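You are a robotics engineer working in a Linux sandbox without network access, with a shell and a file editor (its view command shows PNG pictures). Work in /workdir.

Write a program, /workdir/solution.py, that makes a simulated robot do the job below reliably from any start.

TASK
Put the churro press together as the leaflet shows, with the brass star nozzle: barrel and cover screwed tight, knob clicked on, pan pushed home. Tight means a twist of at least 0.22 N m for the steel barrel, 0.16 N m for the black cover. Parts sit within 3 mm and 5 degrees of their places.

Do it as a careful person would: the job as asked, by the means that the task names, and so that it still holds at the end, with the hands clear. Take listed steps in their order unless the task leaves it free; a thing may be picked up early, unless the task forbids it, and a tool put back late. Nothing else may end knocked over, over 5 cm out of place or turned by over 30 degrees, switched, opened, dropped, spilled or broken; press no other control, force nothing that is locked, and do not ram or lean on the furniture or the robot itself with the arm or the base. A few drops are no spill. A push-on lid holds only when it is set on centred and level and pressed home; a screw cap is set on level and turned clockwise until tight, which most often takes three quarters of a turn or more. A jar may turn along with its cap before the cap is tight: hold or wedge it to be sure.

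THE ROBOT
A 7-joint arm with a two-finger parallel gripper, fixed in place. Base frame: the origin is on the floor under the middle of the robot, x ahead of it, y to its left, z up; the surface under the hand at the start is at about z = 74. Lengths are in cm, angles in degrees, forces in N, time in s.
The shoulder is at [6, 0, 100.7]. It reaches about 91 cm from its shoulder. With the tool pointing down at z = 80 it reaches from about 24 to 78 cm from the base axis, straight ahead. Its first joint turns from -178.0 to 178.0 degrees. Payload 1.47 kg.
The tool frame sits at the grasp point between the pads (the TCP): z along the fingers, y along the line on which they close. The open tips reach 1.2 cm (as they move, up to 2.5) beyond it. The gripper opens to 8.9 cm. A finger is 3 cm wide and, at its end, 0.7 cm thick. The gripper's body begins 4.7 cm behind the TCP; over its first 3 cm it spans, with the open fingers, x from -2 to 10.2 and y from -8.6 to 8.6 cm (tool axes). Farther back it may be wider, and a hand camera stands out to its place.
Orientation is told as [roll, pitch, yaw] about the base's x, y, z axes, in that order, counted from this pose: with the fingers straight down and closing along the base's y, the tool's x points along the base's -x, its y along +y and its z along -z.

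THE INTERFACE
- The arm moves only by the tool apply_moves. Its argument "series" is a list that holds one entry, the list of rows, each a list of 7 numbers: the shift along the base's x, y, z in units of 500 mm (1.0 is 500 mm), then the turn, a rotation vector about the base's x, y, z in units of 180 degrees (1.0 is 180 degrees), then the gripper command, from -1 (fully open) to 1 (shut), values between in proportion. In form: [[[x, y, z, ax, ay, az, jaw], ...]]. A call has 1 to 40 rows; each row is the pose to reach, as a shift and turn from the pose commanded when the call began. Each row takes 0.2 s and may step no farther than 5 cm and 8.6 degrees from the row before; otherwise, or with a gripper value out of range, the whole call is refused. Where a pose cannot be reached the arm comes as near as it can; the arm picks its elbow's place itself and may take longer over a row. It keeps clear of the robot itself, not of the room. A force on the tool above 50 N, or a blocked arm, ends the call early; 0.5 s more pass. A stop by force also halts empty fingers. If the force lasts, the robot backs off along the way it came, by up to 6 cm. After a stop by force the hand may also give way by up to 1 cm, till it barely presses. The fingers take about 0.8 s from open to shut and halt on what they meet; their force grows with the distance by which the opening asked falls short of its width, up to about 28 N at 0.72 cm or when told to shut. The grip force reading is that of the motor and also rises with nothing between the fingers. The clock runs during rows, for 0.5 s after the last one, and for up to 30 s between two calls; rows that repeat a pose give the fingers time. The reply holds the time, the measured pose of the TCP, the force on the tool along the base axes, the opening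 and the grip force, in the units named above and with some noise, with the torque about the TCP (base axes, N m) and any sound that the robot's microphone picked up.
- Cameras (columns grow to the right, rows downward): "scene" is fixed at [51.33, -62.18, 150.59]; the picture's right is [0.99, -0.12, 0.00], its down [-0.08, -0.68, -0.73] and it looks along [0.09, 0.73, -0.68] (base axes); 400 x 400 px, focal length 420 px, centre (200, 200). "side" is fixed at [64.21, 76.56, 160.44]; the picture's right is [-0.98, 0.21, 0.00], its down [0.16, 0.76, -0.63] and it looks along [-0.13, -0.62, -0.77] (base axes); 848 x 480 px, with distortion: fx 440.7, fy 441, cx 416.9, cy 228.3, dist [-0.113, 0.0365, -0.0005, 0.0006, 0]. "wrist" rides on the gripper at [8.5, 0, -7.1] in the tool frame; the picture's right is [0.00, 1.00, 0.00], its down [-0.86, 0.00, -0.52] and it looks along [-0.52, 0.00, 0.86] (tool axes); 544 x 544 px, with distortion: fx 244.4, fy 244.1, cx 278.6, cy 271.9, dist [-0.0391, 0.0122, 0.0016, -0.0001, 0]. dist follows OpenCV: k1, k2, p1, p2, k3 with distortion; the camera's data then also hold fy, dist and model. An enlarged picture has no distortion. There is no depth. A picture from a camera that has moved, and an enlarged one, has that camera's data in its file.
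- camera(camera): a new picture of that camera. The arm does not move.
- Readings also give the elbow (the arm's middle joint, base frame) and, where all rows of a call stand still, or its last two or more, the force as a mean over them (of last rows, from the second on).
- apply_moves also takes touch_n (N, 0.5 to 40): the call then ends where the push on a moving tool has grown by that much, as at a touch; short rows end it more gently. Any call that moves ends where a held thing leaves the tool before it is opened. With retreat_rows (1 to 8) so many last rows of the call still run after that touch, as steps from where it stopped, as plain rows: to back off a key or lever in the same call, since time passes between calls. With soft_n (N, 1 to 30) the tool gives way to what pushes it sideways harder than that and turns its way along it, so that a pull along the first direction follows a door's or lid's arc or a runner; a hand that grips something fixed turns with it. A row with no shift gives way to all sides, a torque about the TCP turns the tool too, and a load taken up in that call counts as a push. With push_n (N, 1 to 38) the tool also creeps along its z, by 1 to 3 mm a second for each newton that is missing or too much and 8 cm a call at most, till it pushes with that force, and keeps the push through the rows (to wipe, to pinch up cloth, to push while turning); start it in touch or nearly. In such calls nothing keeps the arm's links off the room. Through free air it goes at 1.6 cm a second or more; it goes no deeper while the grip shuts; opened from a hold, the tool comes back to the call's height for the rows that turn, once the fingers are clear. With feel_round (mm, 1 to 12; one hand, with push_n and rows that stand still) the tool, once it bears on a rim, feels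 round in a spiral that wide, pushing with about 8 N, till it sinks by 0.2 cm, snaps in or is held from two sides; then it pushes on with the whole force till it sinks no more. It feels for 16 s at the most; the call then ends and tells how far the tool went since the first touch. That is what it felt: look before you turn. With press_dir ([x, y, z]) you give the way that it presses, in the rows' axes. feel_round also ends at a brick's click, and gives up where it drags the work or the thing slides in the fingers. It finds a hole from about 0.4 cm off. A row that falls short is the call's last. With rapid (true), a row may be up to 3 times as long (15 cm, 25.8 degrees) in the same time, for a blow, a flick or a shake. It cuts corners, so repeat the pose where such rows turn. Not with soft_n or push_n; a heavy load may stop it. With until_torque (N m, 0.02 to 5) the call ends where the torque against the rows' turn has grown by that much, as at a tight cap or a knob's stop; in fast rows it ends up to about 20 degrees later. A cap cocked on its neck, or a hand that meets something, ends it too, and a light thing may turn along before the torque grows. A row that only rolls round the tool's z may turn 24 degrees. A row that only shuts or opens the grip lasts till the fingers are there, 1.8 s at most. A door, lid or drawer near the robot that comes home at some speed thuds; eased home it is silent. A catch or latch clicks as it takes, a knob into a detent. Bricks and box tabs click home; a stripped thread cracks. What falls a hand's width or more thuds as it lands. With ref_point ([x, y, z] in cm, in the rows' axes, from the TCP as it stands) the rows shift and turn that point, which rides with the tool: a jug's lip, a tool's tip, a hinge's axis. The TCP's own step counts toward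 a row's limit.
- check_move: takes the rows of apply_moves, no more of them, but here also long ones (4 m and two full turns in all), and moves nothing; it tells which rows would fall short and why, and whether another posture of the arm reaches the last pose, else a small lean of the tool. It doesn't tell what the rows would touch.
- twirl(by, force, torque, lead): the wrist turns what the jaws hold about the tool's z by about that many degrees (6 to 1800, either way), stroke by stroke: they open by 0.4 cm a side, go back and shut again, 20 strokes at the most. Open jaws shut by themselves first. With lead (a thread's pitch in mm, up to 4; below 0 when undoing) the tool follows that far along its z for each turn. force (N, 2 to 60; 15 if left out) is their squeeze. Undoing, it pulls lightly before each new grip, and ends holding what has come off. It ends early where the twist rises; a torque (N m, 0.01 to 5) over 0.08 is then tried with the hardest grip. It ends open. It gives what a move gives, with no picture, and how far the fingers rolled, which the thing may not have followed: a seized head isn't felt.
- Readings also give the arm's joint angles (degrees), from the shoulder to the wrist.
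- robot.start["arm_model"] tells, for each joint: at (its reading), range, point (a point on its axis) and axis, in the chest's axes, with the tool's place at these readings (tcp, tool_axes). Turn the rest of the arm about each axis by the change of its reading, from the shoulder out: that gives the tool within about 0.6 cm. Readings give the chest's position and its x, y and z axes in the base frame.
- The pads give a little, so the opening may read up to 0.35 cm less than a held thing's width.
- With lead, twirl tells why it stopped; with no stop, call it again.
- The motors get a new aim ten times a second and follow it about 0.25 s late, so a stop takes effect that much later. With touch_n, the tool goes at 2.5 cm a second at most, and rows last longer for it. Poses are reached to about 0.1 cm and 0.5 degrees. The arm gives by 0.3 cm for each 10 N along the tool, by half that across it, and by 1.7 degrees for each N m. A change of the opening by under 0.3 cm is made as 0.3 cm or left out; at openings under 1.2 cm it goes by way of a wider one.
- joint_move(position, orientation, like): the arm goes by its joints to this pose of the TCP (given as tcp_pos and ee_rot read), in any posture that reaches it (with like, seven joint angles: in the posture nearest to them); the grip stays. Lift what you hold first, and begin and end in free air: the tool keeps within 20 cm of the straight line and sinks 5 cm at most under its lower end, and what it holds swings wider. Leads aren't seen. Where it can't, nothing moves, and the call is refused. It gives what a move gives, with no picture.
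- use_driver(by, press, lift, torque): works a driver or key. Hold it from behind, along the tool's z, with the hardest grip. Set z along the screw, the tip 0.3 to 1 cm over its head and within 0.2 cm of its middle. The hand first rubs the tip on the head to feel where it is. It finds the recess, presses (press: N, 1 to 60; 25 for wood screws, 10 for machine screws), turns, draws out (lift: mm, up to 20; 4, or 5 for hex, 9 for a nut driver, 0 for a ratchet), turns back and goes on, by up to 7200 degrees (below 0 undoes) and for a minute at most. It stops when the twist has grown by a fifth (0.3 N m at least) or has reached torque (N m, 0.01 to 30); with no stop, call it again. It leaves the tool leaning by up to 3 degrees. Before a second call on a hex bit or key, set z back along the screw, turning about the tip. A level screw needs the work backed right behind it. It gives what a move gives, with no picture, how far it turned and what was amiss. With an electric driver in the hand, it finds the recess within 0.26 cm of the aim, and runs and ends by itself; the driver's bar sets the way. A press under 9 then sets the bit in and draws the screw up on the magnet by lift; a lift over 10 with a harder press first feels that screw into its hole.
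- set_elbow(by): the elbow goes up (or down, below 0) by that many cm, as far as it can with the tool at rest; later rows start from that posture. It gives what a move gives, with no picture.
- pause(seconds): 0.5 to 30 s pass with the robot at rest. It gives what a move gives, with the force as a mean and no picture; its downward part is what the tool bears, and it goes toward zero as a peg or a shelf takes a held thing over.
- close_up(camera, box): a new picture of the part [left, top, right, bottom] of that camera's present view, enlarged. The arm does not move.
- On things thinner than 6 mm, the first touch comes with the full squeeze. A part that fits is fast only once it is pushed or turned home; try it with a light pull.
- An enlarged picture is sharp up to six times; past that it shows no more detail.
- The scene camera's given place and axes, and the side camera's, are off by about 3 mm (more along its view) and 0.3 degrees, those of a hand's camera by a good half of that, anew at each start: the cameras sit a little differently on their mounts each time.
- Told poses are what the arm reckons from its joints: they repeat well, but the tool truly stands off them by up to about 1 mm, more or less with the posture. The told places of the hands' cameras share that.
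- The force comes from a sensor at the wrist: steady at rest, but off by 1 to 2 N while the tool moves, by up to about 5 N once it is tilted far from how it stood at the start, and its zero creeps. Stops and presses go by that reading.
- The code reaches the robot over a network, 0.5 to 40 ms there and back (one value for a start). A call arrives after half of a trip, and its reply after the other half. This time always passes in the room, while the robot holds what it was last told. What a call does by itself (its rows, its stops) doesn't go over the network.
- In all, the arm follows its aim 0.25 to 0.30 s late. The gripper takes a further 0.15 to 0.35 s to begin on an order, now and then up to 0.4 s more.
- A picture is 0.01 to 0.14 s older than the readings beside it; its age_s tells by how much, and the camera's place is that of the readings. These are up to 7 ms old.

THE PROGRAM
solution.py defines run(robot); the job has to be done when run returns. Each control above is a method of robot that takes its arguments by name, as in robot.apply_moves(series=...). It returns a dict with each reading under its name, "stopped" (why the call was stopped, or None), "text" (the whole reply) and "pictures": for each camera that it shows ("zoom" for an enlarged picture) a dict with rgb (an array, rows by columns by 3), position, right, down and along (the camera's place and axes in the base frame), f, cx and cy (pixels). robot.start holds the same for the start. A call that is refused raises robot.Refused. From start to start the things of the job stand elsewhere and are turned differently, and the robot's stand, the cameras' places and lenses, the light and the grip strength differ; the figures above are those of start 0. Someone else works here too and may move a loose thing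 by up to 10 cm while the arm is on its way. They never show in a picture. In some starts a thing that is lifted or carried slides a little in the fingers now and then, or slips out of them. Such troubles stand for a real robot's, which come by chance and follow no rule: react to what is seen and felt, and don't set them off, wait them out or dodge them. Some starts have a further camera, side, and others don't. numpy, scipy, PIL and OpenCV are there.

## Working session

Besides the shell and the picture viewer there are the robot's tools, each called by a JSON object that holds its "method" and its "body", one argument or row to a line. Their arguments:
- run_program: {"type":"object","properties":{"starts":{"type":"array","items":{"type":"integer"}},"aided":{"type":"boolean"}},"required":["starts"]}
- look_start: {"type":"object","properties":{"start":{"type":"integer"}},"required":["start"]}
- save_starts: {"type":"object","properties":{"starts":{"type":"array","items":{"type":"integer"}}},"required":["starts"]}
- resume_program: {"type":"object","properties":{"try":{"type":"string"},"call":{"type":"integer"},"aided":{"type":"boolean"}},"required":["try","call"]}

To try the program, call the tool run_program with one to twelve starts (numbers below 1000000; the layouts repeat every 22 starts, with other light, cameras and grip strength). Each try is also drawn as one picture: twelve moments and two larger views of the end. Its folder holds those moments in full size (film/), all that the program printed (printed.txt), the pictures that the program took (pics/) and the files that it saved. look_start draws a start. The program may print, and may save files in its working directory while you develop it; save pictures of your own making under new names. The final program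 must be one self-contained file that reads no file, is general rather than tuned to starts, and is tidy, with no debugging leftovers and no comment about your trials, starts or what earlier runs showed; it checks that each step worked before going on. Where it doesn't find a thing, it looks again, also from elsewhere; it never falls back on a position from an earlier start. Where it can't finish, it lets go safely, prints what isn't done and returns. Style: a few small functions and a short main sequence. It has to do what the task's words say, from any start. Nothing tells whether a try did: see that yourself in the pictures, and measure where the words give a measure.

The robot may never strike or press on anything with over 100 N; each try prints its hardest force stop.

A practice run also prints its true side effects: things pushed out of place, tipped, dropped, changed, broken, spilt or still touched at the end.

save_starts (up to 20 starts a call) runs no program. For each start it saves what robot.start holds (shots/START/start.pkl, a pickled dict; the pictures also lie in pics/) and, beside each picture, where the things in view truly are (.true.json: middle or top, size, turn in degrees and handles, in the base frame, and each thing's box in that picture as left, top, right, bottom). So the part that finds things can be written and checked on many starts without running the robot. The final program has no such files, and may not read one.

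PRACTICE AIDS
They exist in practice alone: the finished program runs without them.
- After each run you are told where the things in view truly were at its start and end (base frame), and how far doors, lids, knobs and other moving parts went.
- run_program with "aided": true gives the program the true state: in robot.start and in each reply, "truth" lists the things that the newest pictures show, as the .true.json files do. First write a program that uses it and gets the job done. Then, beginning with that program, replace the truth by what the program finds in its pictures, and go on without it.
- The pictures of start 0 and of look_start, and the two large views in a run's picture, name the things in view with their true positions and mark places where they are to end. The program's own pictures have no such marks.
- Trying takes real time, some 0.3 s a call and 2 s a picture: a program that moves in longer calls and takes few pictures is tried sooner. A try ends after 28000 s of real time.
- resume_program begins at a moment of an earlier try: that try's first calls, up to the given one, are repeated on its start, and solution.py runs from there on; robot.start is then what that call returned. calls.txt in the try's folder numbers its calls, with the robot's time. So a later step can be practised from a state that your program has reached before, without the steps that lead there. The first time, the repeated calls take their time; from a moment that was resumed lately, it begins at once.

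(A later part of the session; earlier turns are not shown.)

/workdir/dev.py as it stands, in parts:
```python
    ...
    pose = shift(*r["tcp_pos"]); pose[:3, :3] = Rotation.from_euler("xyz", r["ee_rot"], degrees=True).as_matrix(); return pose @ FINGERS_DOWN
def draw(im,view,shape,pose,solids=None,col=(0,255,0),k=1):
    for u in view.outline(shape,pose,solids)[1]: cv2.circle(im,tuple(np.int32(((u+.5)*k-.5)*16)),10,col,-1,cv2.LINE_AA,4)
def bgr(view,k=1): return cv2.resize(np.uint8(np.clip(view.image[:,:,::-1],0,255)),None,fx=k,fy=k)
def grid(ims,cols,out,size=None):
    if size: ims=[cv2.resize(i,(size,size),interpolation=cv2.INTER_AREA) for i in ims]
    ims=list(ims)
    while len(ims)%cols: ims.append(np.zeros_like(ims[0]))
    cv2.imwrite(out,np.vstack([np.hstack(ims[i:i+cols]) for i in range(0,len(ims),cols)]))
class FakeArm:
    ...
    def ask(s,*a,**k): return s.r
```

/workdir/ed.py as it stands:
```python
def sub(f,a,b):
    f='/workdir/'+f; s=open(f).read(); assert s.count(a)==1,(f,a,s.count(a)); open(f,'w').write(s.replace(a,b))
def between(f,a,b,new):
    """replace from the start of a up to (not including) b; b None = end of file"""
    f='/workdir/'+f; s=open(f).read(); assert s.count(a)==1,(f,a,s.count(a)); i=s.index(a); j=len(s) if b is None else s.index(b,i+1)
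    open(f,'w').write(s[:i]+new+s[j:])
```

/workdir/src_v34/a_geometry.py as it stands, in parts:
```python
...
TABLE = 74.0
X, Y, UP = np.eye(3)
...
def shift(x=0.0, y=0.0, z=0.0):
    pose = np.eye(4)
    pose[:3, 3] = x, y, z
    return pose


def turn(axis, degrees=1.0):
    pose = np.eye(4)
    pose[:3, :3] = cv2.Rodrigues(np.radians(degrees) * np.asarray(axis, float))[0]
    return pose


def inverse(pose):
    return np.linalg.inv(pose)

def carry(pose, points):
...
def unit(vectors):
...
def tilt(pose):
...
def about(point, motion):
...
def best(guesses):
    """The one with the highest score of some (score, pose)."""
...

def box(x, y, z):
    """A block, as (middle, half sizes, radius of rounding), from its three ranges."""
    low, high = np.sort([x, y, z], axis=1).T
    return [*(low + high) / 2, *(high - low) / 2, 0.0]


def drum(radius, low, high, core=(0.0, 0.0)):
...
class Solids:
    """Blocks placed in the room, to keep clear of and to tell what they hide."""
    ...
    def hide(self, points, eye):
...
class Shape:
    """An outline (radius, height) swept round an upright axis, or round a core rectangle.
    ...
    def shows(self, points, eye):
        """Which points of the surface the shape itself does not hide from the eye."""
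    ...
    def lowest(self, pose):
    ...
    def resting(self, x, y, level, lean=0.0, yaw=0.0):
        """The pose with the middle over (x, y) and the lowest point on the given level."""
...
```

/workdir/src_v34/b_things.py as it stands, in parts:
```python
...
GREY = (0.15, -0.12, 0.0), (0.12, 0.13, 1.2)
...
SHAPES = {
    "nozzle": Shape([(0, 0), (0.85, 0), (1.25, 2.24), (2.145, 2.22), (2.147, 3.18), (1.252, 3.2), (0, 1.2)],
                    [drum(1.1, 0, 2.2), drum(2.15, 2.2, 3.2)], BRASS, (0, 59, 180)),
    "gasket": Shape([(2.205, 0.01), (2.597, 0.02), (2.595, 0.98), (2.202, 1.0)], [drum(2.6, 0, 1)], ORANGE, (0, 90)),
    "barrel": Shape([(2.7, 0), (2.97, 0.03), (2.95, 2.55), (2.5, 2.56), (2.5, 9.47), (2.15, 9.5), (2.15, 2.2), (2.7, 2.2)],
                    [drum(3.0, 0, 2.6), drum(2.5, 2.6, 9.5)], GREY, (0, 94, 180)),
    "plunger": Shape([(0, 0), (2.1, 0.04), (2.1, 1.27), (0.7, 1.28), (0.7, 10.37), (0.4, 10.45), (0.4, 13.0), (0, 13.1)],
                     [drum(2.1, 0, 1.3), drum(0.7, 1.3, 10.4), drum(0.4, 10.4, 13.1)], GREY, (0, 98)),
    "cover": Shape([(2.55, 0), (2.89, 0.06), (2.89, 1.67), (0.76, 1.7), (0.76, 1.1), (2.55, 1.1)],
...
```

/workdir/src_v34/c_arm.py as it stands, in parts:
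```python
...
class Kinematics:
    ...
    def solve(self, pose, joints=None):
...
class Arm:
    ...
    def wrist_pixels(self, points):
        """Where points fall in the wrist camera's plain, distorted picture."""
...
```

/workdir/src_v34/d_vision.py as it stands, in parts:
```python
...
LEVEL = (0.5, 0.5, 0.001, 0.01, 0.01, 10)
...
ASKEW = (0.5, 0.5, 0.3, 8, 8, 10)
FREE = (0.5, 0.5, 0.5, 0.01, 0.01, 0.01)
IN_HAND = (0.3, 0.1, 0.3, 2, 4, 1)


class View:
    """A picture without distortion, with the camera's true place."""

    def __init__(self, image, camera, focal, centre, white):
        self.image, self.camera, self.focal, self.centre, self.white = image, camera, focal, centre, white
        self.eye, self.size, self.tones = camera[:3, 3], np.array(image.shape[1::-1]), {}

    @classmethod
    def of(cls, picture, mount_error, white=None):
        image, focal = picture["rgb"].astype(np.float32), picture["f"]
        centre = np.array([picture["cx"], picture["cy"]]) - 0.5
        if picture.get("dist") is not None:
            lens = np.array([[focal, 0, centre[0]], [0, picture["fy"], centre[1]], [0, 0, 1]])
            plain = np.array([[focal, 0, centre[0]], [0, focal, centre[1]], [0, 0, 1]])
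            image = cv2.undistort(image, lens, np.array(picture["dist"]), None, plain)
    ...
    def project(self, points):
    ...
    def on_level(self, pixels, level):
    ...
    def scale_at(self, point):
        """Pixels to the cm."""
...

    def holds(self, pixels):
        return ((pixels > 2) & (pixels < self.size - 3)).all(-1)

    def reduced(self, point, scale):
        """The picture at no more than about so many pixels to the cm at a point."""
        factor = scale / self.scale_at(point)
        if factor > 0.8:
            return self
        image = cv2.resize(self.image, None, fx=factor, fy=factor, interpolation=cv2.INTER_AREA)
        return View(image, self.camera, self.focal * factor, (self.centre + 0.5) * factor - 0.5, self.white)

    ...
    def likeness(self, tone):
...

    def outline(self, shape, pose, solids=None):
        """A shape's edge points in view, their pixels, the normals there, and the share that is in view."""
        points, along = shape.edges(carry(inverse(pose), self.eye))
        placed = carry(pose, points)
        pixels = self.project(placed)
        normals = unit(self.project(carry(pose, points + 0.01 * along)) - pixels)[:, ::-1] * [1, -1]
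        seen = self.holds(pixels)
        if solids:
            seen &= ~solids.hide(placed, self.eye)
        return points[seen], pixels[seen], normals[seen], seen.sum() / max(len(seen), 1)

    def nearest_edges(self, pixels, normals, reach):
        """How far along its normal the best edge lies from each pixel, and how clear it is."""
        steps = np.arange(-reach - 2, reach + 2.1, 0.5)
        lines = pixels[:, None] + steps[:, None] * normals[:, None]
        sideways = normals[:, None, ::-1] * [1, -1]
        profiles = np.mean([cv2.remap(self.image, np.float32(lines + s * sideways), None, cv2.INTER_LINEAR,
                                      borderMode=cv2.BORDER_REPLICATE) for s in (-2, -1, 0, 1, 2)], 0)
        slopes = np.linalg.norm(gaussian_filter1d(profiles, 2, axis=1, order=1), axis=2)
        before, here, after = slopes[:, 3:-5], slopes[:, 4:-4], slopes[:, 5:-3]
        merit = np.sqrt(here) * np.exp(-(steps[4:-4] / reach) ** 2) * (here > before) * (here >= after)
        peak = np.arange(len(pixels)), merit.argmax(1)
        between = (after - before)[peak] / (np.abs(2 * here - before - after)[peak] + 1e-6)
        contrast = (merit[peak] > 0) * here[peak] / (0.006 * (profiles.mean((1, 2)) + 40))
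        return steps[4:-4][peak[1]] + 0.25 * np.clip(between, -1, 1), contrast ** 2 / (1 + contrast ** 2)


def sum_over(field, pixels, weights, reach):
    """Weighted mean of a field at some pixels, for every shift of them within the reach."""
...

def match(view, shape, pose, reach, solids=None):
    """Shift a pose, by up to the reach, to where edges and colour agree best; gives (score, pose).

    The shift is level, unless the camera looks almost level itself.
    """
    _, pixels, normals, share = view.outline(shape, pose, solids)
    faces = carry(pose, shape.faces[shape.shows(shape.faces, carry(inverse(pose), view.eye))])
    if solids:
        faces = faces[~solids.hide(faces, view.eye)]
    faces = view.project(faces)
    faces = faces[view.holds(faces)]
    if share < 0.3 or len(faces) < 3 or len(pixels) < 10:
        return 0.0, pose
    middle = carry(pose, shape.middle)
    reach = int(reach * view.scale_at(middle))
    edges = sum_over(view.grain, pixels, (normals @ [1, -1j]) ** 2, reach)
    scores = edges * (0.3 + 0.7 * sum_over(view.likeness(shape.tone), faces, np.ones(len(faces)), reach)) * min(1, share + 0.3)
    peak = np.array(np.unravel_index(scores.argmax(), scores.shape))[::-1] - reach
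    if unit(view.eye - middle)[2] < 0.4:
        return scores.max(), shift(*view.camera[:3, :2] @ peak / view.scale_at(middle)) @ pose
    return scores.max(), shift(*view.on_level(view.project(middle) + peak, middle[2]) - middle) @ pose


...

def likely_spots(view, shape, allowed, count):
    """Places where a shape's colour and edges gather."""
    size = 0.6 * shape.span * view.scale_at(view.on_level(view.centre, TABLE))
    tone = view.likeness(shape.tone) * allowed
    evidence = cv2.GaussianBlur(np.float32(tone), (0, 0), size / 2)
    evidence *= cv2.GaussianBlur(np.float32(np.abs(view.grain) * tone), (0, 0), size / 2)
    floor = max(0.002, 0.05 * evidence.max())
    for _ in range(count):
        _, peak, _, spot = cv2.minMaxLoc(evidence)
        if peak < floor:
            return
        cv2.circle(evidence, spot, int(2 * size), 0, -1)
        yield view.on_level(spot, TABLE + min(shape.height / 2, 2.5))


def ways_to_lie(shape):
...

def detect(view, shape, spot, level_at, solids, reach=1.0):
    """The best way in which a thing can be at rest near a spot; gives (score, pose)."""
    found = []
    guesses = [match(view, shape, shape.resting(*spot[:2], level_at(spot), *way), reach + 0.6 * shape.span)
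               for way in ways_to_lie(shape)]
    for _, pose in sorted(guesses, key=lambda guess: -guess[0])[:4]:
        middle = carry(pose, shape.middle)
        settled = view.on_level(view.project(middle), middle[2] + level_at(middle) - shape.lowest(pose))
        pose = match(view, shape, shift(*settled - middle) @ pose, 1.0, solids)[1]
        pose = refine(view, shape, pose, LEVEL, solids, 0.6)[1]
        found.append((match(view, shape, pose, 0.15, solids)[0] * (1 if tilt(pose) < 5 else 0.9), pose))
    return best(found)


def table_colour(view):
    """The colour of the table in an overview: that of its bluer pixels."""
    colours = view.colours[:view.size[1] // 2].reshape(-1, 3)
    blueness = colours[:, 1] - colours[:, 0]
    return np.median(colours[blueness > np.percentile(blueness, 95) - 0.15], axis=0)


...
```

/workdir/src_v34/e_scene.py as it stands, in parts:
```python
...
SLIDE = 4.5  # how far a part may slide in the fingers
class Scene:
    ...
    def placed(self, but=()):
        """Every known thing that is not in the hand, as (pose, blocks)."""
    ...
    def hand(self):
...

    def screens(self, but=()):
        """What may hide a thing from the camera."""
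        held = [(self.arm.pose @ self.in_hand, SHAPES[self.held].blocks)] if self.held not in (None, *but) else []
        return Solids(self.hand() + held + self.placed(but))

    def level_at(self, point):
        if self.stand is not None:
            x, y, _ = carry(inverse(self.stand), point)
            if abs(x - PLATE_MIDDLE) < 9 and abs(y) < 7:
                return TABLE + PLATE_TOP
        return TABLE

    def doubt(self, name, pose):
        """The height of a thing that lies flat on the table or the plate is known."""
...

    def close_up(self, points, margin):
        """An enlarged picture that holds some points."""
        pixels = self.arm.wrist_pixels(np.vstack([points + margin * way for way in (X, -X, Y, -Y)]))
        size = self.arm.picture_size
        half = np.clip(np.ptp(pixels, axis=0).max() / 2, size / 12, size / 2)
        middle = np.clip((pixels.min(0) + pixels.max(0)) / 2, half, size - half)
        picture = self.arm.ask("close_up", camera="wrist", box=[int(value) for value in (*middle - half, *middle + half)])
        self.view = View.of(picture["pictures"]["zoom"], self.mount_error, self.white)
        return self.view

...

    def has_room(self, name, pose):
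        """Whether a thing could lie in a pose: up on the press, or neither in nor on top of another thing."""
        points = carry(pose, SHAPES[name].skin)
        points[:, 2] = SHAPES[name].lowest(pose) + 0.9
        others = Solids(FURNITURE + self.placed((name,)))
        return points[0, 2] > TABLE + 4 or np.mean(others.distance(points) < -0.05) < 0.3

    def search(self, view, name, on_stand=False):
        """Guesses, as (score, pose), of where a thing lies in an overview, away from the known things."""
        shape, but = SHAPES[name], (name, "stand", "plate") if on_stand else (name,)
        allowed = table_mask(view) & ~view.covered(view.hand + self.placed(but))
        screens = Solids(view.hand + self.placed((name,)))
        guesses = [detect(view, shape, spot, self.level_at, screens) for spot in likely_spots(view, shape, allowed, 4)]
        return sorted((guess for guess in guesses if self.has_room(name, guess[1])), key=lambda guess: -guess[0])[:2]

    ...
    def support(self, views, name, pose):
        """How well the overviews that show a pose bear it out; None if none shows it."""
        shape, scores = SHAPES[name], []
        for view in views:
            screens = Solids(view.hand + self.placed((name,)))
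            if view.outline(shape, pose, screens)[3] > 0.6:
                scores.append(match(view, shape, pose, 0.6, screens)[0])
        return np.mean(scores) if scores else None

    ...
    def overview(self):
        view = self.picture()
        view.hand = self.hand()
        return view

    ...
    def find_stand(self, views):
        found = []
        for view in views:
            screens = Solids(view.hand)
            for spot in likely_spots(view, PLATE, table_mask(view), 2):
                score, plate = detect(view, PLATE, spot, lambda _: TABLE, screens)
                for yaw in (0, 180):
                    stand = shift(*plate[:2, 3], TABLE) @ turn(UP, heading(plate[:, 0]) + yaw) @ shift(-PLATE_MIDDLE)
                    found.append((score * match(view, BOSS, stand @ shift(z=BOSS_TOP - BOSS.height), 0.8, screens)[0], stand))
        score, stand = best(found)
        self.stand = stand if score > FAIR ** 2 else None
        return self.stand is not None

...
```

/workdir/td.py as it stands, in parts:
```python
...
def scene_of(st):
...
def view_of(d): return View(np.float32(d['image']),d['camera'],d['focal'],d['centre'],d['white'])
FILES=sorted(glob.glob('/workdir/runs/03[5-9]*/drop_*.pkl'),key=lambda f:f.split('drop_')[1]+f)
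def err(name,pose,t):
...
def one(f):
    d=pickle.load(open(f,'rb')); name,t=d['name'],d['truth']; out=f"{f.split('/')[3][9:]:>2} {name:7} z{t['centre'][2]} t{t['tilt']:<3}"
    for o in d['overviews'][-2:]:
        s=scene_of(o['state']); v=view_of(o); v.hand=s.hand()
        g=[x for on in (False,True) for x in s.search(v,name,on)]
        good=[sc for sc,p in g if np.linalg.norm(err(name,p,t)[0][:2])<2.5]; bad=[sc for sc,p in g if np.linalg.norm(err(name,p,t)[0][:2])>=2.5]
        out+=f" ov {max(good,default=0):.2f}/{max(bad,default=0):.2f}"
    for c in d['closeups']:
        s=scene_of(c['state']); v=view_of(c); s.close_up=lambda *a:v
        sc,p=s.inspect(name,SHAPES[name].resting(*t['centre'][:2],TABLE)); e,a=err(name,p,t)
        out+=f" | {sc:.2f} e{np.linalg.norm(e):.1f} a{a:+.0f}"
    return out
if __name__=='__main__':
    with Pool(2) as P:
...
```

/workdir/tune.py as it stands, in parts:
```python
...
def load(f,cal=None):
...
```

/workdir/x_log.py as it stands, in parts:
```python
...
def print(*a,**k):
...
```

View /workdir/v/a.png

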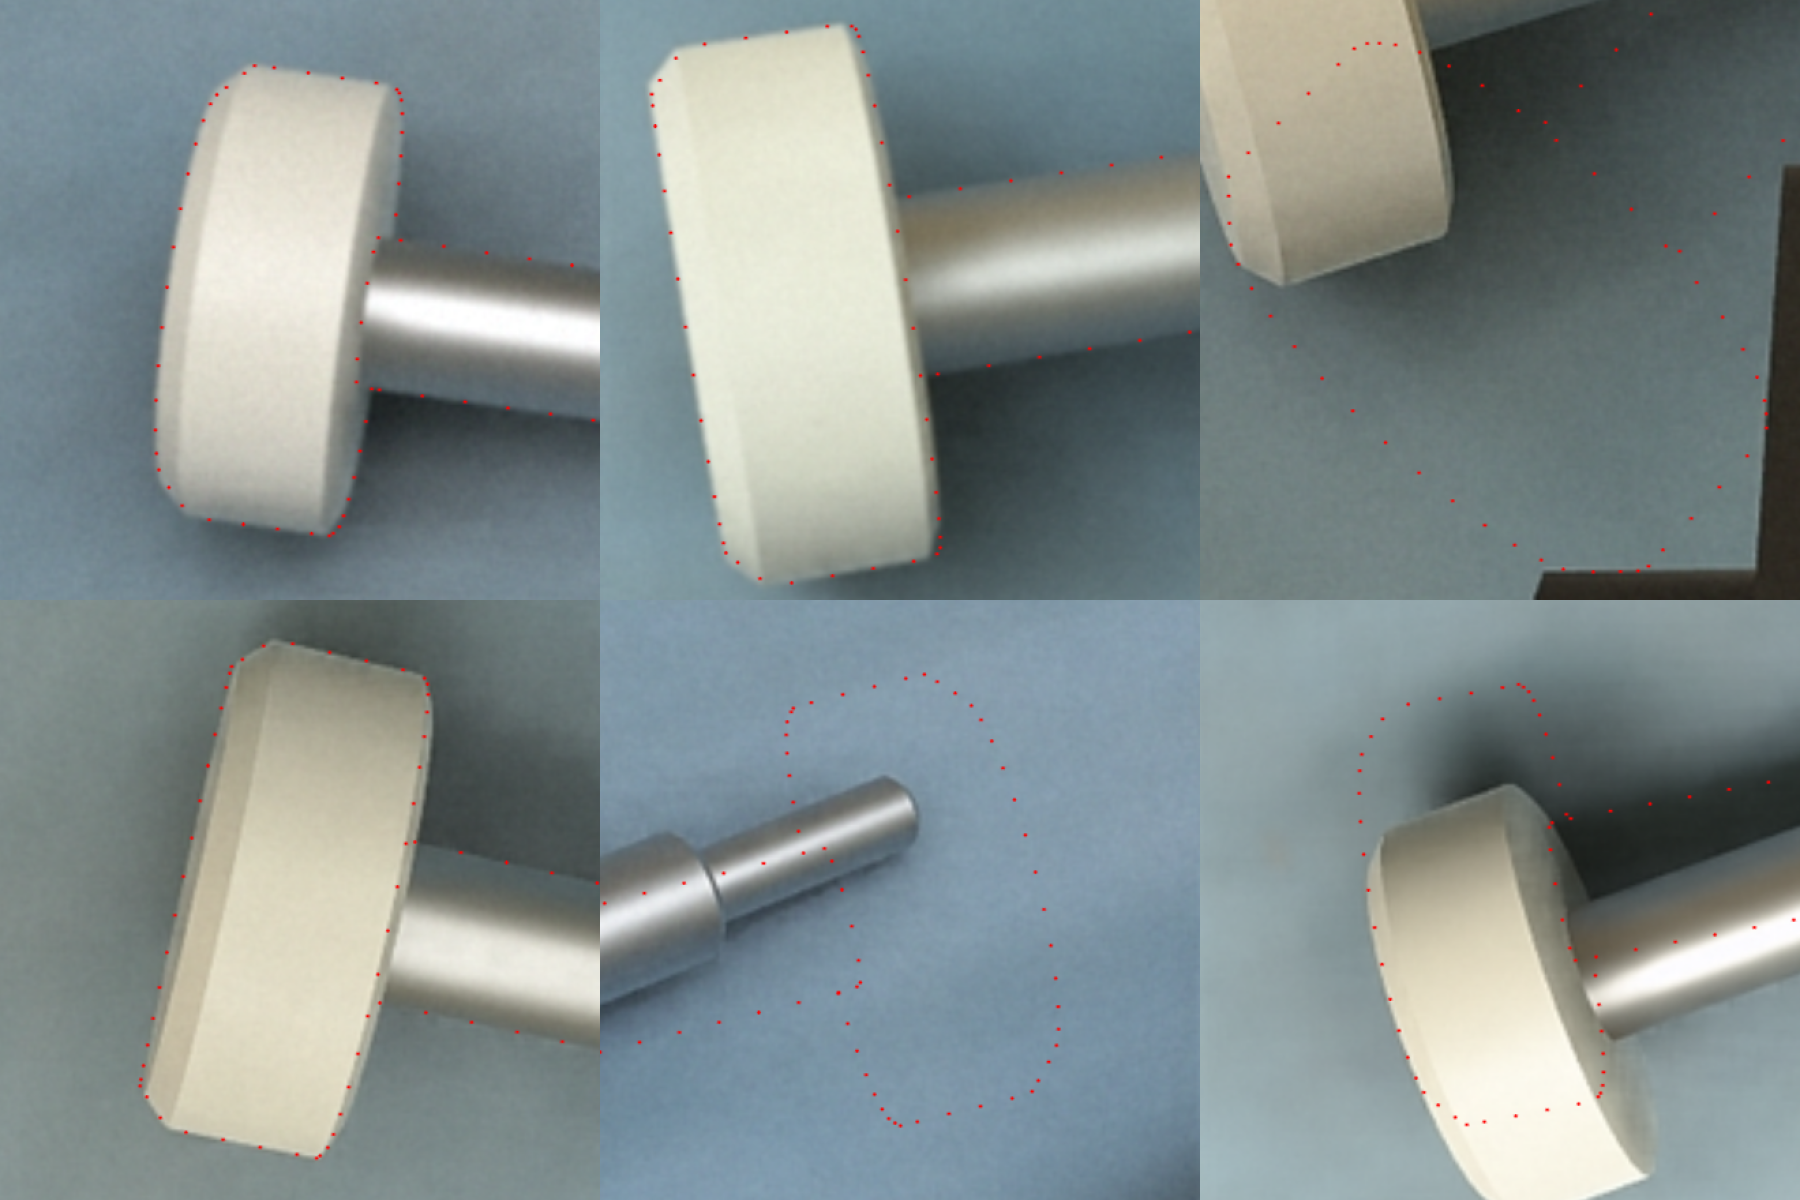

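```bash
cd /workdir && cat > e1.py <<'E'
from ed import *
sub('src/b_things.py','''Shape([(0, 0), (2.1, 0.04), (2.1, 1.27), (0.7, 1.28), (0.7, 10.37), (0.4, 10.45), (0.4, 13.0), (0, 13.1)],
                     [drum(2.1, 0, 1.3), drum(0.7, 1.3, 10.4), drum(0.4, 10.4, 13.1)], GREY, (0, 98)),''',
'''Shape([(0, 0), (1.8, 0), (2.1, 0.3), (2.1, 1.6), (0.7, 1.6), (0.7, 10.37), (0.4, 10.45), (0.4, 13.0), (0, 13.1)],
                     [drum(2.1, 0, 1.6), drum(0.7, 1.6, 10.4), drum(0.4, 10.4, 13.1)], GREY, (0, 98.5)),''')
f='src/d_vision.py'
sub(f,'''IN_HAND = (0.3, 0.1, 0.3, 2, 4, 1)''','''IN_HAND = (0.3, 0.1, 0.3, 2, 4, 1)
ANYHOW = (1, 1, 1, 15, 15, 15)''')
sub(f,'''    """A picture without distortion, with the camera's true place."""

    def __init__(self, image, camera, focal, centre, white):
        self.image, self.camera, self.focal, self.centre, self.white = image, camera, focal, centre, white
        self.eye, self.size, self.tones = camera[:3, 3], np.array(image.shape[1::-1]), {}
''','''    """A picture without distortion, with the camera's true place and the solids that may hide a thing in it."""

    def __init__(self, image, camera, focal, centre, white, screens=None):
        self.image, self.camera, self.focal, self.centre, self.white = image, camera, focal, centre, white
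        self.eye, self.size, self.tones = camera[:3, 3], np.array(image.shape[1::-1]), {}
        self.screens = screens
''')
sub(f,'''    def holds(self, pixels):
        return ((pixels > 2) & (pixels < self.size - 3)).all(-1)
''','''    def sees(self, points):
        pixels = self.project(points)
        inside = ((pixels > 2) & (pixels < self.size - 3)).all(-1)
        return inside & ~self.screens.hide(points, self.eye) if self.screens else inside

    def behind(self, placed):
        view = copy.copy(self)
        view.screens = Solids(placed) if placed else None
        return view
''')
sub(f,"(self.centre + 0.5) * factor - 0.5, self.white)","(self.centre + 0.5) * factor - 0.5, self.white, self.screens)")
between(f,"    def outline(self, shape, pose, solids=None):","    def nearest_edges",'''    def outline(self, shape, pose):
        """A shape's edge points in view, their pixels, the normals there, and the share that is in view."""
        points, along = shape.edges(carry(inverse(pose), self.eye))
        seen = self.sees(carry(pose, points))
        pixels, onward = (self.project(carry(pose, (points + step * along)[seen])) for step in (0, 0.01))
        return points[seen], pixels, unit(onward - pixels)[:, ::-1] * [1, -1], seen.sum() / max(len(seen), 1)

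''')
between(f,"def match(view, shape, pose, reach, solids=None):","def likely_spots",'''def score_map(view, shape, pose, reach):
    """How well edges and colour agree with a pose, for every shift of its picture by up to so many pixels."""
    _, pixels, normals, share = view.outline(shape, pose)
    faces = carry(pose, shape.faces[shape.shows(shape.faces, carry(inverse(pose), view.eye))])
    faces = view.project(faces[view.sees(faces)])
    if share < 0.3 or len(faces) < 3 or len(pixels) < 10:
        return np.zeros((2 * reach + 1,) * 2)
    edges = sum_over(view.grain, pixels, (normals @ [1, -1j]) ** 2, reach)
    return edges * (0.3 + 0.7 * sum_over(view.likeness(shape.tone), faces, np.ones(len(faces)), reach)) * min(1, share + 0.3)


def match(view, shape, pose, reach):
    """Shift a pose, by up to the reach, to where edges and colour agree best; gives (score, pose).

    The shift is level, unless the camera looks almost level itself.
    """
    middle = carry(pose, shape.middle)
    reach = int(reach * view.scale_at(middle))
    scores = score_map(view, shape, pose, reach)
    peak = (np.array(np.unravel_index(scores.argmax(), scores.shape))[::-1] - reach) * scores.any()
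    if unit(view.eye - middle)[2] < 0.4:
        return scores.max(), shift(*view.camera[:3, :2] @ peak / view.scale_at(middle)) @ pose
    return scores.max(), shift(*view.on_level(view.project(middle) + peak, middle[2]) - middle) @ pose


def refine(views, shape, pose, doubt, reach=0.25, axes=np.eye(3)):
    """Fit a pose to the edges in some views; doubt bounds its shift and turn along the axes. Gives (agreement, pose)."""
    middle, first = carry(pose, shape.middle), pose
    scale, change = views[0].scale_at(middle), np.zeros(6)

    def changed(by):
        return shift(*axes @ by[:3]) @ about(middle, turn(axes @ by[3:])) @ first

    def misses(by):
        moved = changed(by)
        found = np.vstack([view.project(carry(moved, points)) for view, (points, *_) in outlines])
        return ((found - pixels) * normals).sum(1) - offsets

    for width in np.geomspace(max(reach * scale, 3), 2.5, 5):
        outlines = [(view, outline) for view in views if len((outline := view.outline(shape, pose))[0]) >= 15]
        if not outlines:
            return 0.0, pose
        pixels, normals = (np.vstack([outline[i] for _, outline in outlines]) for i in (1, 2))
        offsets, clear = np.hstack([view.nearest_edges(*outline[1:3], round(width)) for view, outline in outlines])
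        slopes = np.array([misses(change + step) - misses(change) for step in 0.01 * np.eye(6)]).T / 0.01
        for narrowing in (0.6, 0.4, 0.3, 0.3):
            miss = misses(change)
            weights = clear / (1 + (miss / (narrowing * width)) ** 2) ** 2 * 30 / len(miss) / (0.3 * width) ** 2
            normal = slopes.T * weights @ slopes + np.diag(1 / np.square(doubt))
            change = change - np.linalg.solve(normal, slopes.T @ (weights * miss) + change / np.square(doubt))
        pose = changed(change)
    return np.mean(clear * (np.abs(misses(change)) < max(1.2, 0.03 * scale))), pose


''')
between(f,"def detect(view, shape, spot, level_at, solids, reach=1.0):","def table_colour",'''def detect(view, shape, spot, level_at):
    """The best way in which a thing can lie flat near a spot; gives (score, pose)."""
    found, plain = [], view.behind(None)
    guesses = [match(plain, shape, shape.resting(*spot[:2], level_at(spot), *way), 1 + 0.6 * shape.span)
               for way in ways_to_lie(shape)]
    for pose in foremost(guesses, 4):
        middle = carry(pose, shape.middle)
        settled = view.on_level(view.project(middle), middle[2] + level_at(middle) - shape.lowest(pose))
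        pose = match(view, shape, shift(*settled - middle) @ pose, 1.0)[1]
        pose = refine([view], shape, pose, LEVEL, 0.6)[1]
        found.append((match(view, shape, pose, 0.15)[0] * (1 if tilt(pose) < 5 else 0.9), pose))
    return best(found)


''')
sub('src/a_geometry.py','''def box(x, y, z):''','''def foremost(guesses, count):
    """The poses of the best few of some (score, pose)."""
    return [pose for _, pose in sorted(guesses, key=lambda guess: -guess[0])[:count]]


def box(x, y, z):''')
f='src/e_scene.py'
between(f,"    def screens(self, but=()):","    def level_at",'''    def screens(self, name):
        """What may hide a thing from the camera."""
        held = [(self.arm.pose @ self.in_hand, SHAPES[self.held].blocks)] if self.held not in (None, name) else []
        return self.hand() + held + self.placed((name,))

''')
between(f,"    def close_up(self, points, margin):","    def has_room",'''    def close_up(self, name, points, margin):
        """An enlarged picture of a thing, that holds some points."""
        pixels = self.arm.wrist_pixels(np.vstack([points + margin * way for way in (X, -X, Y, -Y)]))
        size = self.arm.picture_size
        half = np.clip(np.ptp(pixels, axis=0).max() / 2, size / 12, size / 2)
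        middle = np.clip((pixels.min(0) + pixels.max(0)) / 2, half, size - half)
        picture = self.arm.ask("close_up", camera="wrist", box=[int(value) for value in (*middle - half, *middle + half)])
        self.view = View.of(picture["pictures"]["zoom"], self.mount_error, self.white).behind(self.screens(name))
        return self.view

    def measure(self, name, shape, pose, doubt, reach=1.0, axes=np.eye(3)):
        """Fit a shape that is within the reach of a pose to a close-up; gives (agreement, pose)."""
        view = self.close_up(name, carry(pose, shape.skin), reach)
        coarse = view.reduced(carry(pose, shape.middle), 40 / shape.span ** 0.5)
        matched = match(coarse, shape, pose, reach)[1]
        guesses = refine([coarse], shape, matched, doubt, 0.3, axes)[1], matched, pose
        return best(refine([view], shape, guess, doubt, 0.1, axes) for guess in guesses)

    def measure_slid(self):
        """Fit the held part, which may have slid down between the pads and swung there; gives (agreement, pose)."""
        shape, tool = SHAPES[self.held], self.arm.pose
        pose, down = tool @ self.in_hand, unit(tool[2, 1] * tool[:3, 1] - UP)
        view = self.close_up(self.held, np.vstack([carry(pose, shape.skin) + slide * down for slide in (0, SLIDE)]), 0.5)
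        coarse = view.reduced(carry(pose, shape.middle), 40 / shape.span ** 0.5)
        guesses = [shift(*slide * down) @ about(tool[:3, 3], turn(tool[:3, 1], swing)) @ pose
                   for slide in np.arange(0, SLIDE, 0.4) for swing in range(-20, 21, 10)]
        guesses = foremost([match(coarse, shape, guess, 0.3) for guess in guesses], 5)
        guesses = [refine([coarse], shape, guess, IN_HAND, 0.4, tool[:3, :3])[1] for guess in guesses]
        return best(refine([view], shape, guess, IN_HAND, 0.1, tool[:3, :3]) for guess in guesses)

    def inspect(self, name, pose):
        """Tell from a close-up how a thing lies near a pose; gives (score, pose)."""
        shape = SHAPES[name]
        view = self.close_up(name, carry(pose, shape.skin), 2.5)
        coarse = view.reduced(carry(pose, shape.middle), 30 / shape.span ** 0.5)
        if shape.lowest(pose) > TABLE + 3:
            pose = match(coarse, shape, pose, 1.0)[1]
        else:
            pose = detect(coarse, shape, carry(pose, shape.middle), self.level_at)[1]
        flat = refine([view], shape, pose, self.doubt(name, pose), 0.2)
        askew = refine([view], shape, refine([coarse], shape, pose, ASKEW, 0.6)[1], ASKEW, 0.2)
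        agreement, pose = askew if askew[0] > flat[0] + 0.15 and shape.lowest(askew[1]) > TABLE - 0.2 else flat
        return agreement * match(coarse, shape, pose, 0.2)[0] * self.has_room(name, pose), pose

''')
sub(f,'''        screens = Solids(view.hand + self.placed((name,)))
        guesses = [detect(view, shape, spot, self.level_at, screens) for spot in likely_spots(view, shape, allowed, 4)]''','''        guesses = [detect(view.behind(view.hand + self.placed((name,))), shape, spot, self.level_at)
                   for spot in likely_spots(view, shape, allowed, 4)]''')
between(f,"        shape, scores = SHAPES[name], []","        return np.mean(scores)",'''        views = [view.behind(view.hand + self.placed((name,))) for view in views]
        scores = [match(view, SHAPES[name], pose, 0.6)[0] for view in views if view.outline(SHAPES[name], pose)[3] > 0.6]
''')
sub(f,'''        view = self.picture()
        view.hand = self.hand()''','''        view = self.picture().behind(self.hand())
        view.hand = self.hand()''')
sub(f,'''            screens = Solids(view.hand)
''','')
sub(f,"lambda _: TABLE, screens)","lambda _: TABLE)")
sub(f,"BOSS.height), 0.8, screens)","BOSS.height), 0.8)")
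E
python3 e1.py && ./build.sh && sed -i 's/def draw(im,view,shape,pose,solids=None,col/def draw(im,view,shape,pose,col/; s/view.outline(shape,pose,solids)/view.outline(shape,pose)/' dev.py && cat > ts.py <<'E'
from td import *
import sys
def every_way(shape, step):
    for lean in range(0, 181, step):
        for yaw in np.linspace(0, 360, 1 + int(360 / step * np.sin(np.radians(lean))), endpoint=False):
            for spin in range(0, 1 if shape.round else 180, step):
                yield turn(UP, yaw) @ turn(Y, lean) @ turn(UP, spin) @ shift(*-shape.middle)
PX=int(sys.argv[1]) if len(sys.argv)>1 and sys.argv[1].isdigit() else 16
NV=int(sys.argv[2]) if len(sys.argv)>2 and sys.argv[2].isdigit() else 3
def study(views, shape, spot, dbg=None):
    rough=[view.reduced(spot, PX/shape.span).behind(None) for view in views]
    r=1.5+0.3*shape.span; st=shape.span/PX
    steps=np.arange(-r,r,st)
    shifts=np.stack(np.meshgrid(steps,steps,steps),-1).reshape(-1,3)
    moves=[np.int32(np.round(v.project(spot+shifts)-v.project(spot))) for v in rough]
    reach=np.abs(moves).max()
    index=[(m+reach)@[1,2*reach+1] for m in moves]
    guesses=[]
    t0=time.time()
    for way in every_way(shape,15 if shape.round else 20):
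        pose=shift(*spot)@way
        scores=sum(score_map(v,shape,pose,reach).ravel()[i] for v,i in zip(rough,index))*(shape.lowest(pose)+shifts[:,2]>TABLE-0.2*shape.span)
        guesses.append((scores.max()/len(views),shift(*shifts[scores.argmax()])@pose))
    t1=time.time()
    mid=[view.reduced(spot,30/shape.span**0.5) for view in views]
    out=[]
    for p in foremost(guesses,10):
        a,p=refine(mid,shape,p,ANYHOW,0.15*shape.span)
        a,p=refine(mid,shape,p,ANYHOW,0.05*shape.span)
        out.append((a*np.mean([match(v,shape,p,0.15)[0] for v in mid]),p,a))
    return out,t1-t0,time.time()-t1
def views_of(d):
    vs=[]
    for c in d['closeups']:
        s=scene_of(c['state']); s.loose.pop(d['name'],None); vs.append(view_of(c).behind(s.screens(d['name'])))
    return vs
def one(f):
    d=pickle.load(open(f,'rb')); name,t=d['name'],d['truth']; out=f"{f.split('/')[3][9:]:>2} {name:7} z{t['centre'][2]} t{t['tilt']:<3}"
    vs=views_of(d)[:NV]; rng=np.random.default_rng(len(f)+int(t['yaw'])+360)
    g,ta,tb=study(vs,SHAPES[name],np.array(t['centre'])+rng.uniform(-1,1,3))
    ok=lambda p:np.linalg.norm(err(name,p,t)[0])<0.6 and abs(err(name,p,t)[1])<8
    k=int(np.argmax([x[0] for x in g])); sc,p,a=g[k]; e,an=err(name,p,t)
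    pickle.dump(p,open(f.replace('drop_','fit_'),'wb'))
    return out+f" {'ok ' if ok(p) else 'BAD'} {sc:.2f} ag {a:.2f} e{e.round(1)} a{an:+.0f} rank {k} first {next((i for i,x in enumerate(g) if ok(x[1])),None)} wrong {max([x[0] for x in g if not ok(x[1])],default=0):.2f} t {ta:.1f} {tb:.1f}"
if __name__=='__main__':
    fs=[f for f in FILES if len(sys.argv)<4 or any(n in f for n in sys.argv[3:])]
    with Pool(2) as P:
        for l in P.imap(one,fs): print(l)
E
time OMP_NUM_THREADS=1 python3 ts.py 16 3
```

```text
 0 barrel  z77.2 t99  ok  0.42 ag 0.75 e[ 0.1 -0.1 -0. ] a-2 rank 0 first 0 wrong 0.14 t 1.4 1.6
 1 barrel  z76.8 t94  ok  0.46 ag 0.86 e[ 0.2  0.  -0. ] a-0 rank 5 first 0 wrong 0.13 t 1.2 1.5
11 barrel  z76.8 t94  BAD 0.20 ag 0.52 e[ 0.2  0.4 -0.4] a-1 rank 4 first None wrong 0.20 t 1.3 1.3
12 barrel  z77.0 t98  ok  0.41 ag 0.77 e[-0.  -0.   0.1] a-0 rank 1 first 0 wrong 0.12 t 1.4 1.5
 2 barrel  z76.8 t94  ok  0.44 ag 0.80 e[ 0.1 -0.1 -0.3] a+0 rank 0 first 0 wrong 0.15 t 1.6 1.3
 6 barrel  z76.8 t94  ok  0.40 ag 0.71 e[ 0.  0. -0.] a-2 rank 3 first 3 wrong 0.13 t 1.4 1.4
 7 barrel  z76.8 t94  BAD 0.17 ag 0.49 e[ 0.6  0.2 -0.3] a+1 rank 4 first None wrong 0.17 t 1.2 1.6
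 8 barrel  z76.8 t94  BAD 0.12 ag 0.41 e[ 0.2  0.4 -0.6] a-0 rank 0 first None wrong 0.12 t 1.4 1.6
 9 barrel  z79.3 t0   ok  0.38 ag 0.81 e[-0.3 -0.  -0. ] a+0 rank 0 first 0 wrong 0.14 t 1.3 1.4
 2 cover   z75.7 t18  ok  0.46 ag 0.87 e[ 0.1  0.  -0.3] a+0 rank 8 first 0 wrong 0.23 t 1.5 1.2
 6 cover   z75.2 t172 ok  0.39 ag 0.70 e[ 0. -0.  0.] a-1 rank 2 first 2 wrong 0.28 t 1.6 1.5
 8 cover   z75.4 t0   ok  0.40 ag 0.81 e[-0.1 -0.   0. ] a+1 rank 5 first 0 wrong 0.19 t 1.5 1.6
 9 cover   z74.8 t180 ok  0.38 ag 0.66 e[-0.2  0.1  0.2] a-2 rank 1 first 1 wrong 0.30 t 1.4 1.4
12 disc    z74.7 t180 ok  0.66 ag 0.90 e[-0.1 -0.1 -0.1] a+1 rank 9 first 0 wrong 0.00 t 1.0 1.3
 2 disc    z75.3 t0   ok  0.64 ag 0.90 e[ 0.1 -0.  -0.3] a+0 rank 3 first 0 wrong 0.00 t 1.0 1.4
 6 disc    z75.3 t0   ok  0.42 ag 0.72 e[ 0.2 -0.   0.1] a+2 rank 7 first 0 wrong 0.21 t 1.0 1.3
 7 disc    z75.3 t0   ok  0.51 ag 0.81 e[ 0. -0.  0.] a+2 rank 4 first 0 wrong 0.26 t 1.1 1.4
 9 disc    z74.7 t180 ok  0.61 ag 0.77 e[-0.3  0.1 -0.1] a+1 rank 2 first 0 wrong 0.00 t 1.0 1.4
 1 gasket  z76.6 t90  ok  0.72 ag 0.91 e[ 0.1 -0.  -0.1] a-0 rank 2 first 0 wrong 0.12 t 1.3 1.3
 2 gasket  z75.1 t180 ok  0.82 ag 0.98 e[ 0.1  0.1 -0.4] a+0 rank 6 first 0 wrong 0.41 t 1.6 1.5
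 7 gasket  z75.1 t0   ok  0.70 ag 0.87 e[ 0. -0.  0.] a+1 rank 2 first 0 wrong 0.39 t 1.0 1.9
 8 gasket  z75.5 t154 ok  0.67 ag 0.76 e[ 0.1 -0.1  0.1] a+1 rank 9 first 0 wrong 0.33 t 1.5 1.9
 9 gasket  z74.5 t0   ok  0.59 ag 0.67 e[-0.3  0.1  0.1] a+2 rank 0 first 0 wrong 0.42 t 1.1 1.2
 1 knob    z75.1 t90  ok  0.54 ag 0.80 e[ 0.1 -0.  -0.1] a-1 rank 9 first 9 wrong 0.42 t 1.4 1.2
12 knob    z75.1 t89  ok  0.45 ag 0.78 e[-0.  -0.1 -0. ] a-1 rank 3 first 1 wrong 0.33 t 1.3 0.9
 2 knob    z75.7 t90  ok  0.32 ag 0.76 e[ 0.2  0.1 -0. ] a-3 rank 7 first 3 wrong 0.26 t 1.4 1.0
 6 knob    z77.1 t0   ok  0.57 ag 0.83 e[ 0.2 -0.  -0.1] a+1 rank 0 first 0 wrong 0.36 t 1.2 1.0
 7 knob    z75.7 t158 BAD 0.47 ag 0.71 e[ 0.  -0.2  0.5] a-141 rank 1 first 0 wrong 0.47 t 1.2 1.2
 8 knob    z75.7 t90  ok  0.46 ag 0.66 e[ 0.1 -0.1 -0. ] a+1 rank 0 first 0 wrong 0.43 t 1.5 1.0
 1 nozzle  z76.2 t0   ok  0.54 ag 0.82 e[ 0.1  0.  -0.1] a+3 rank 1 first 0 wrong 0.17 t 0.9 1.3
12 nozzle  z76.2 t180 ok  0.37 ag 0.70 e[-0.1 -0.2 -0.2] a-5 rank 5 first 0 wrong 0.28 t 1.3 1.6
 2 nozzle  z76.5 t149 ok  0.50 ag 0.81 e[ 0.1  0.1 -0.4] a+1 rank 7 first 0 wrong 0.27 t 1.2 1.6
 6 nozzle  z77.6 t3   ok  0.41 ag 0.71 e[ 0.2 -0.  -0. ] a-1 rank 9 first 0 wrong 0.29 t 1.0 1.4
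 8 nozzle  z76.1 t58  ok  0.39 ag 0.79 e[ 0.  -0.   0.1] a+1 rank 0 first 0 wrong 0.10 t 1.2 1.5
 9 nozzle  z76.3 t156 ok  0.43 ag 0.65 e[-0.3  0.  -0. ] a-4 rank 0 first 0 wrong 0.30 t 1.0 1.7
 0 pan     z74.9 t0   ok  0.54 ag 0.70 e[ 0.1  0.  -0. ] a+1 rank 5 first 5 wrong 0.48 t 4.3 1.4
 1 pan     z74.9 t0   ok  0.62 ag 0.85 e[ 0.2 -0.1 -0.2] a+2 rank 0 first 0 wrong 0.47 t 4.5 1.7
11 pan     z76.2 t149 ok  0.42 ag 0.62 e[ 0.1 -0.  -0.2] a+2 rank 0 first 0 wrong 0.32 t 4.8 1.7
12 pan     z75.2 t4   ok  0.67 ag 0.84 e[-0.1 -0.1 -0.2] a+1 rank 9 first 1 wrong 0.45 t 4.3 1.8
 2 pan     z76.5 t135 BAD 0.24 ag 0.57 e[-0.1  0.1  0.1] a-31 rank 5 first None wrong 0.24 t 4.5 1.6
 5 pan     z74.9 t0   ok  0.58 ag 0.76 e[-0.  -0.1  0.1] a+2 rank 7 first 2 wrong 0.39 t 4.5 1.6
 6 pan     z74.9 t0   BAD 0.58 ag 0.78 e[ 0.2 -0.1 -0.2] a+178 rank 3 first 0 wrong 0.58 t 4.5 1.6
 9 pan     z75.3 t5   ok  0.63 ag 0.76 e[-0.3  0.  -0.1] a-0 rank 2 first 1 wrong 0.51 t 4.6 1.9
 0 plunger z75.3 t98  ok  0.59 ag 0.87 e[ 0.1 -0.1  0. ] a-0 rank 0 first 0 wrong 0.13 t 0.8 1.1
 1 plunger z75.3 t98  ok  0.47 ag 0.76 e[ 0.1 -0.   0. ] a-1 rank 1 first 0 wrong 0.19 t 0.8 1.2
11 plunger z75.3 t98  ok  0.36 ag 0.62 e[ 0.   0.1 -0.1] a+1 rank 1 first 0 wrong 0.22 t 0.8 1.1
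12 plunger z75.3 t98  ok  0.46 ag 0.84 e[-0.1 -0.  -0.1] a-1 rank 4 first 0 wrong 0.14 t 0.8 1.3
 2 plunger z75.3 t98  ok  0.44 ag 0.73 e[0.1 0.  0.3] a-1 rank 1 first 0 wrong 0.29 t 0.8 1.1
 5 plunger z75.3 t98  ok  0.47 ag 0.76 e[-0.1 -0.1 -0.1] a-1 rank 1 first 0 wrong 0.11 t 0.9 1.3
 6 plunger z75.3 t98  ok  0.40 ag 0.65 e[ 0.2  0.  -0.1] a+1 rank 0 first 0 wrong 0.31 t 0.8 1.1
 7 plunger z75.3 t98  ok  0.29 ag 0.51 e[ 0.1  0.2 -0.1] a+0 rank 0 first 0 wrong 0.14 t 0.8 1.2
 8 plunger z75.9 t98  ok  0.36 ag 0.67 e[-0.1 -0.  -0. ] a+2 rank 1 first 0 wrong 0.15 t 0.8 1.3
 9 plunger z75.3 t98  ok  0.55 ag 0.80 e[-0.2  0.2  0.1] a-0 rank 0 first 0 wrong 0.11 t 0.8 1.1
real	1m23.080s
user	2m41.541s
sys	0m0.460s
```

```bash
cd /workdir && cat > tv3.py <<'E'
from ts import *
ims=[]
for a in sys.argv[1:]:
    name,st=a.split(':'); f=f'/workdir/runs/035_start{st}/drop_{name}.pkl'; d=pickle.load(open(f,'rb')); p=pickle.load(open(f.replace('drop_','fit_'),'rb')); sh=SHAPES[name]
    for v in views_of(d):
        m=carry(p,sh.middle); r=int(1.15*sh.span*v.scale_at(m)); k=640/(2*r); u=v.project(m)
        im=bgr(v,k); draw(im,v,sh,p,(0,255,0),k); im=cv2.copyMakeBorder(im,400,400,400,400,0); x,y=np.int32(u*k)+400-320
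        ims.append(im[y:y+640,x:x+640])
grid(ims,6 if len(ims)>9 else 3,'v/a.png',330 if len(ims)>9 else 620)
E
python3 tv3.py barrel:11 barrel:7 barrel:1
```

```text
(no output)
```

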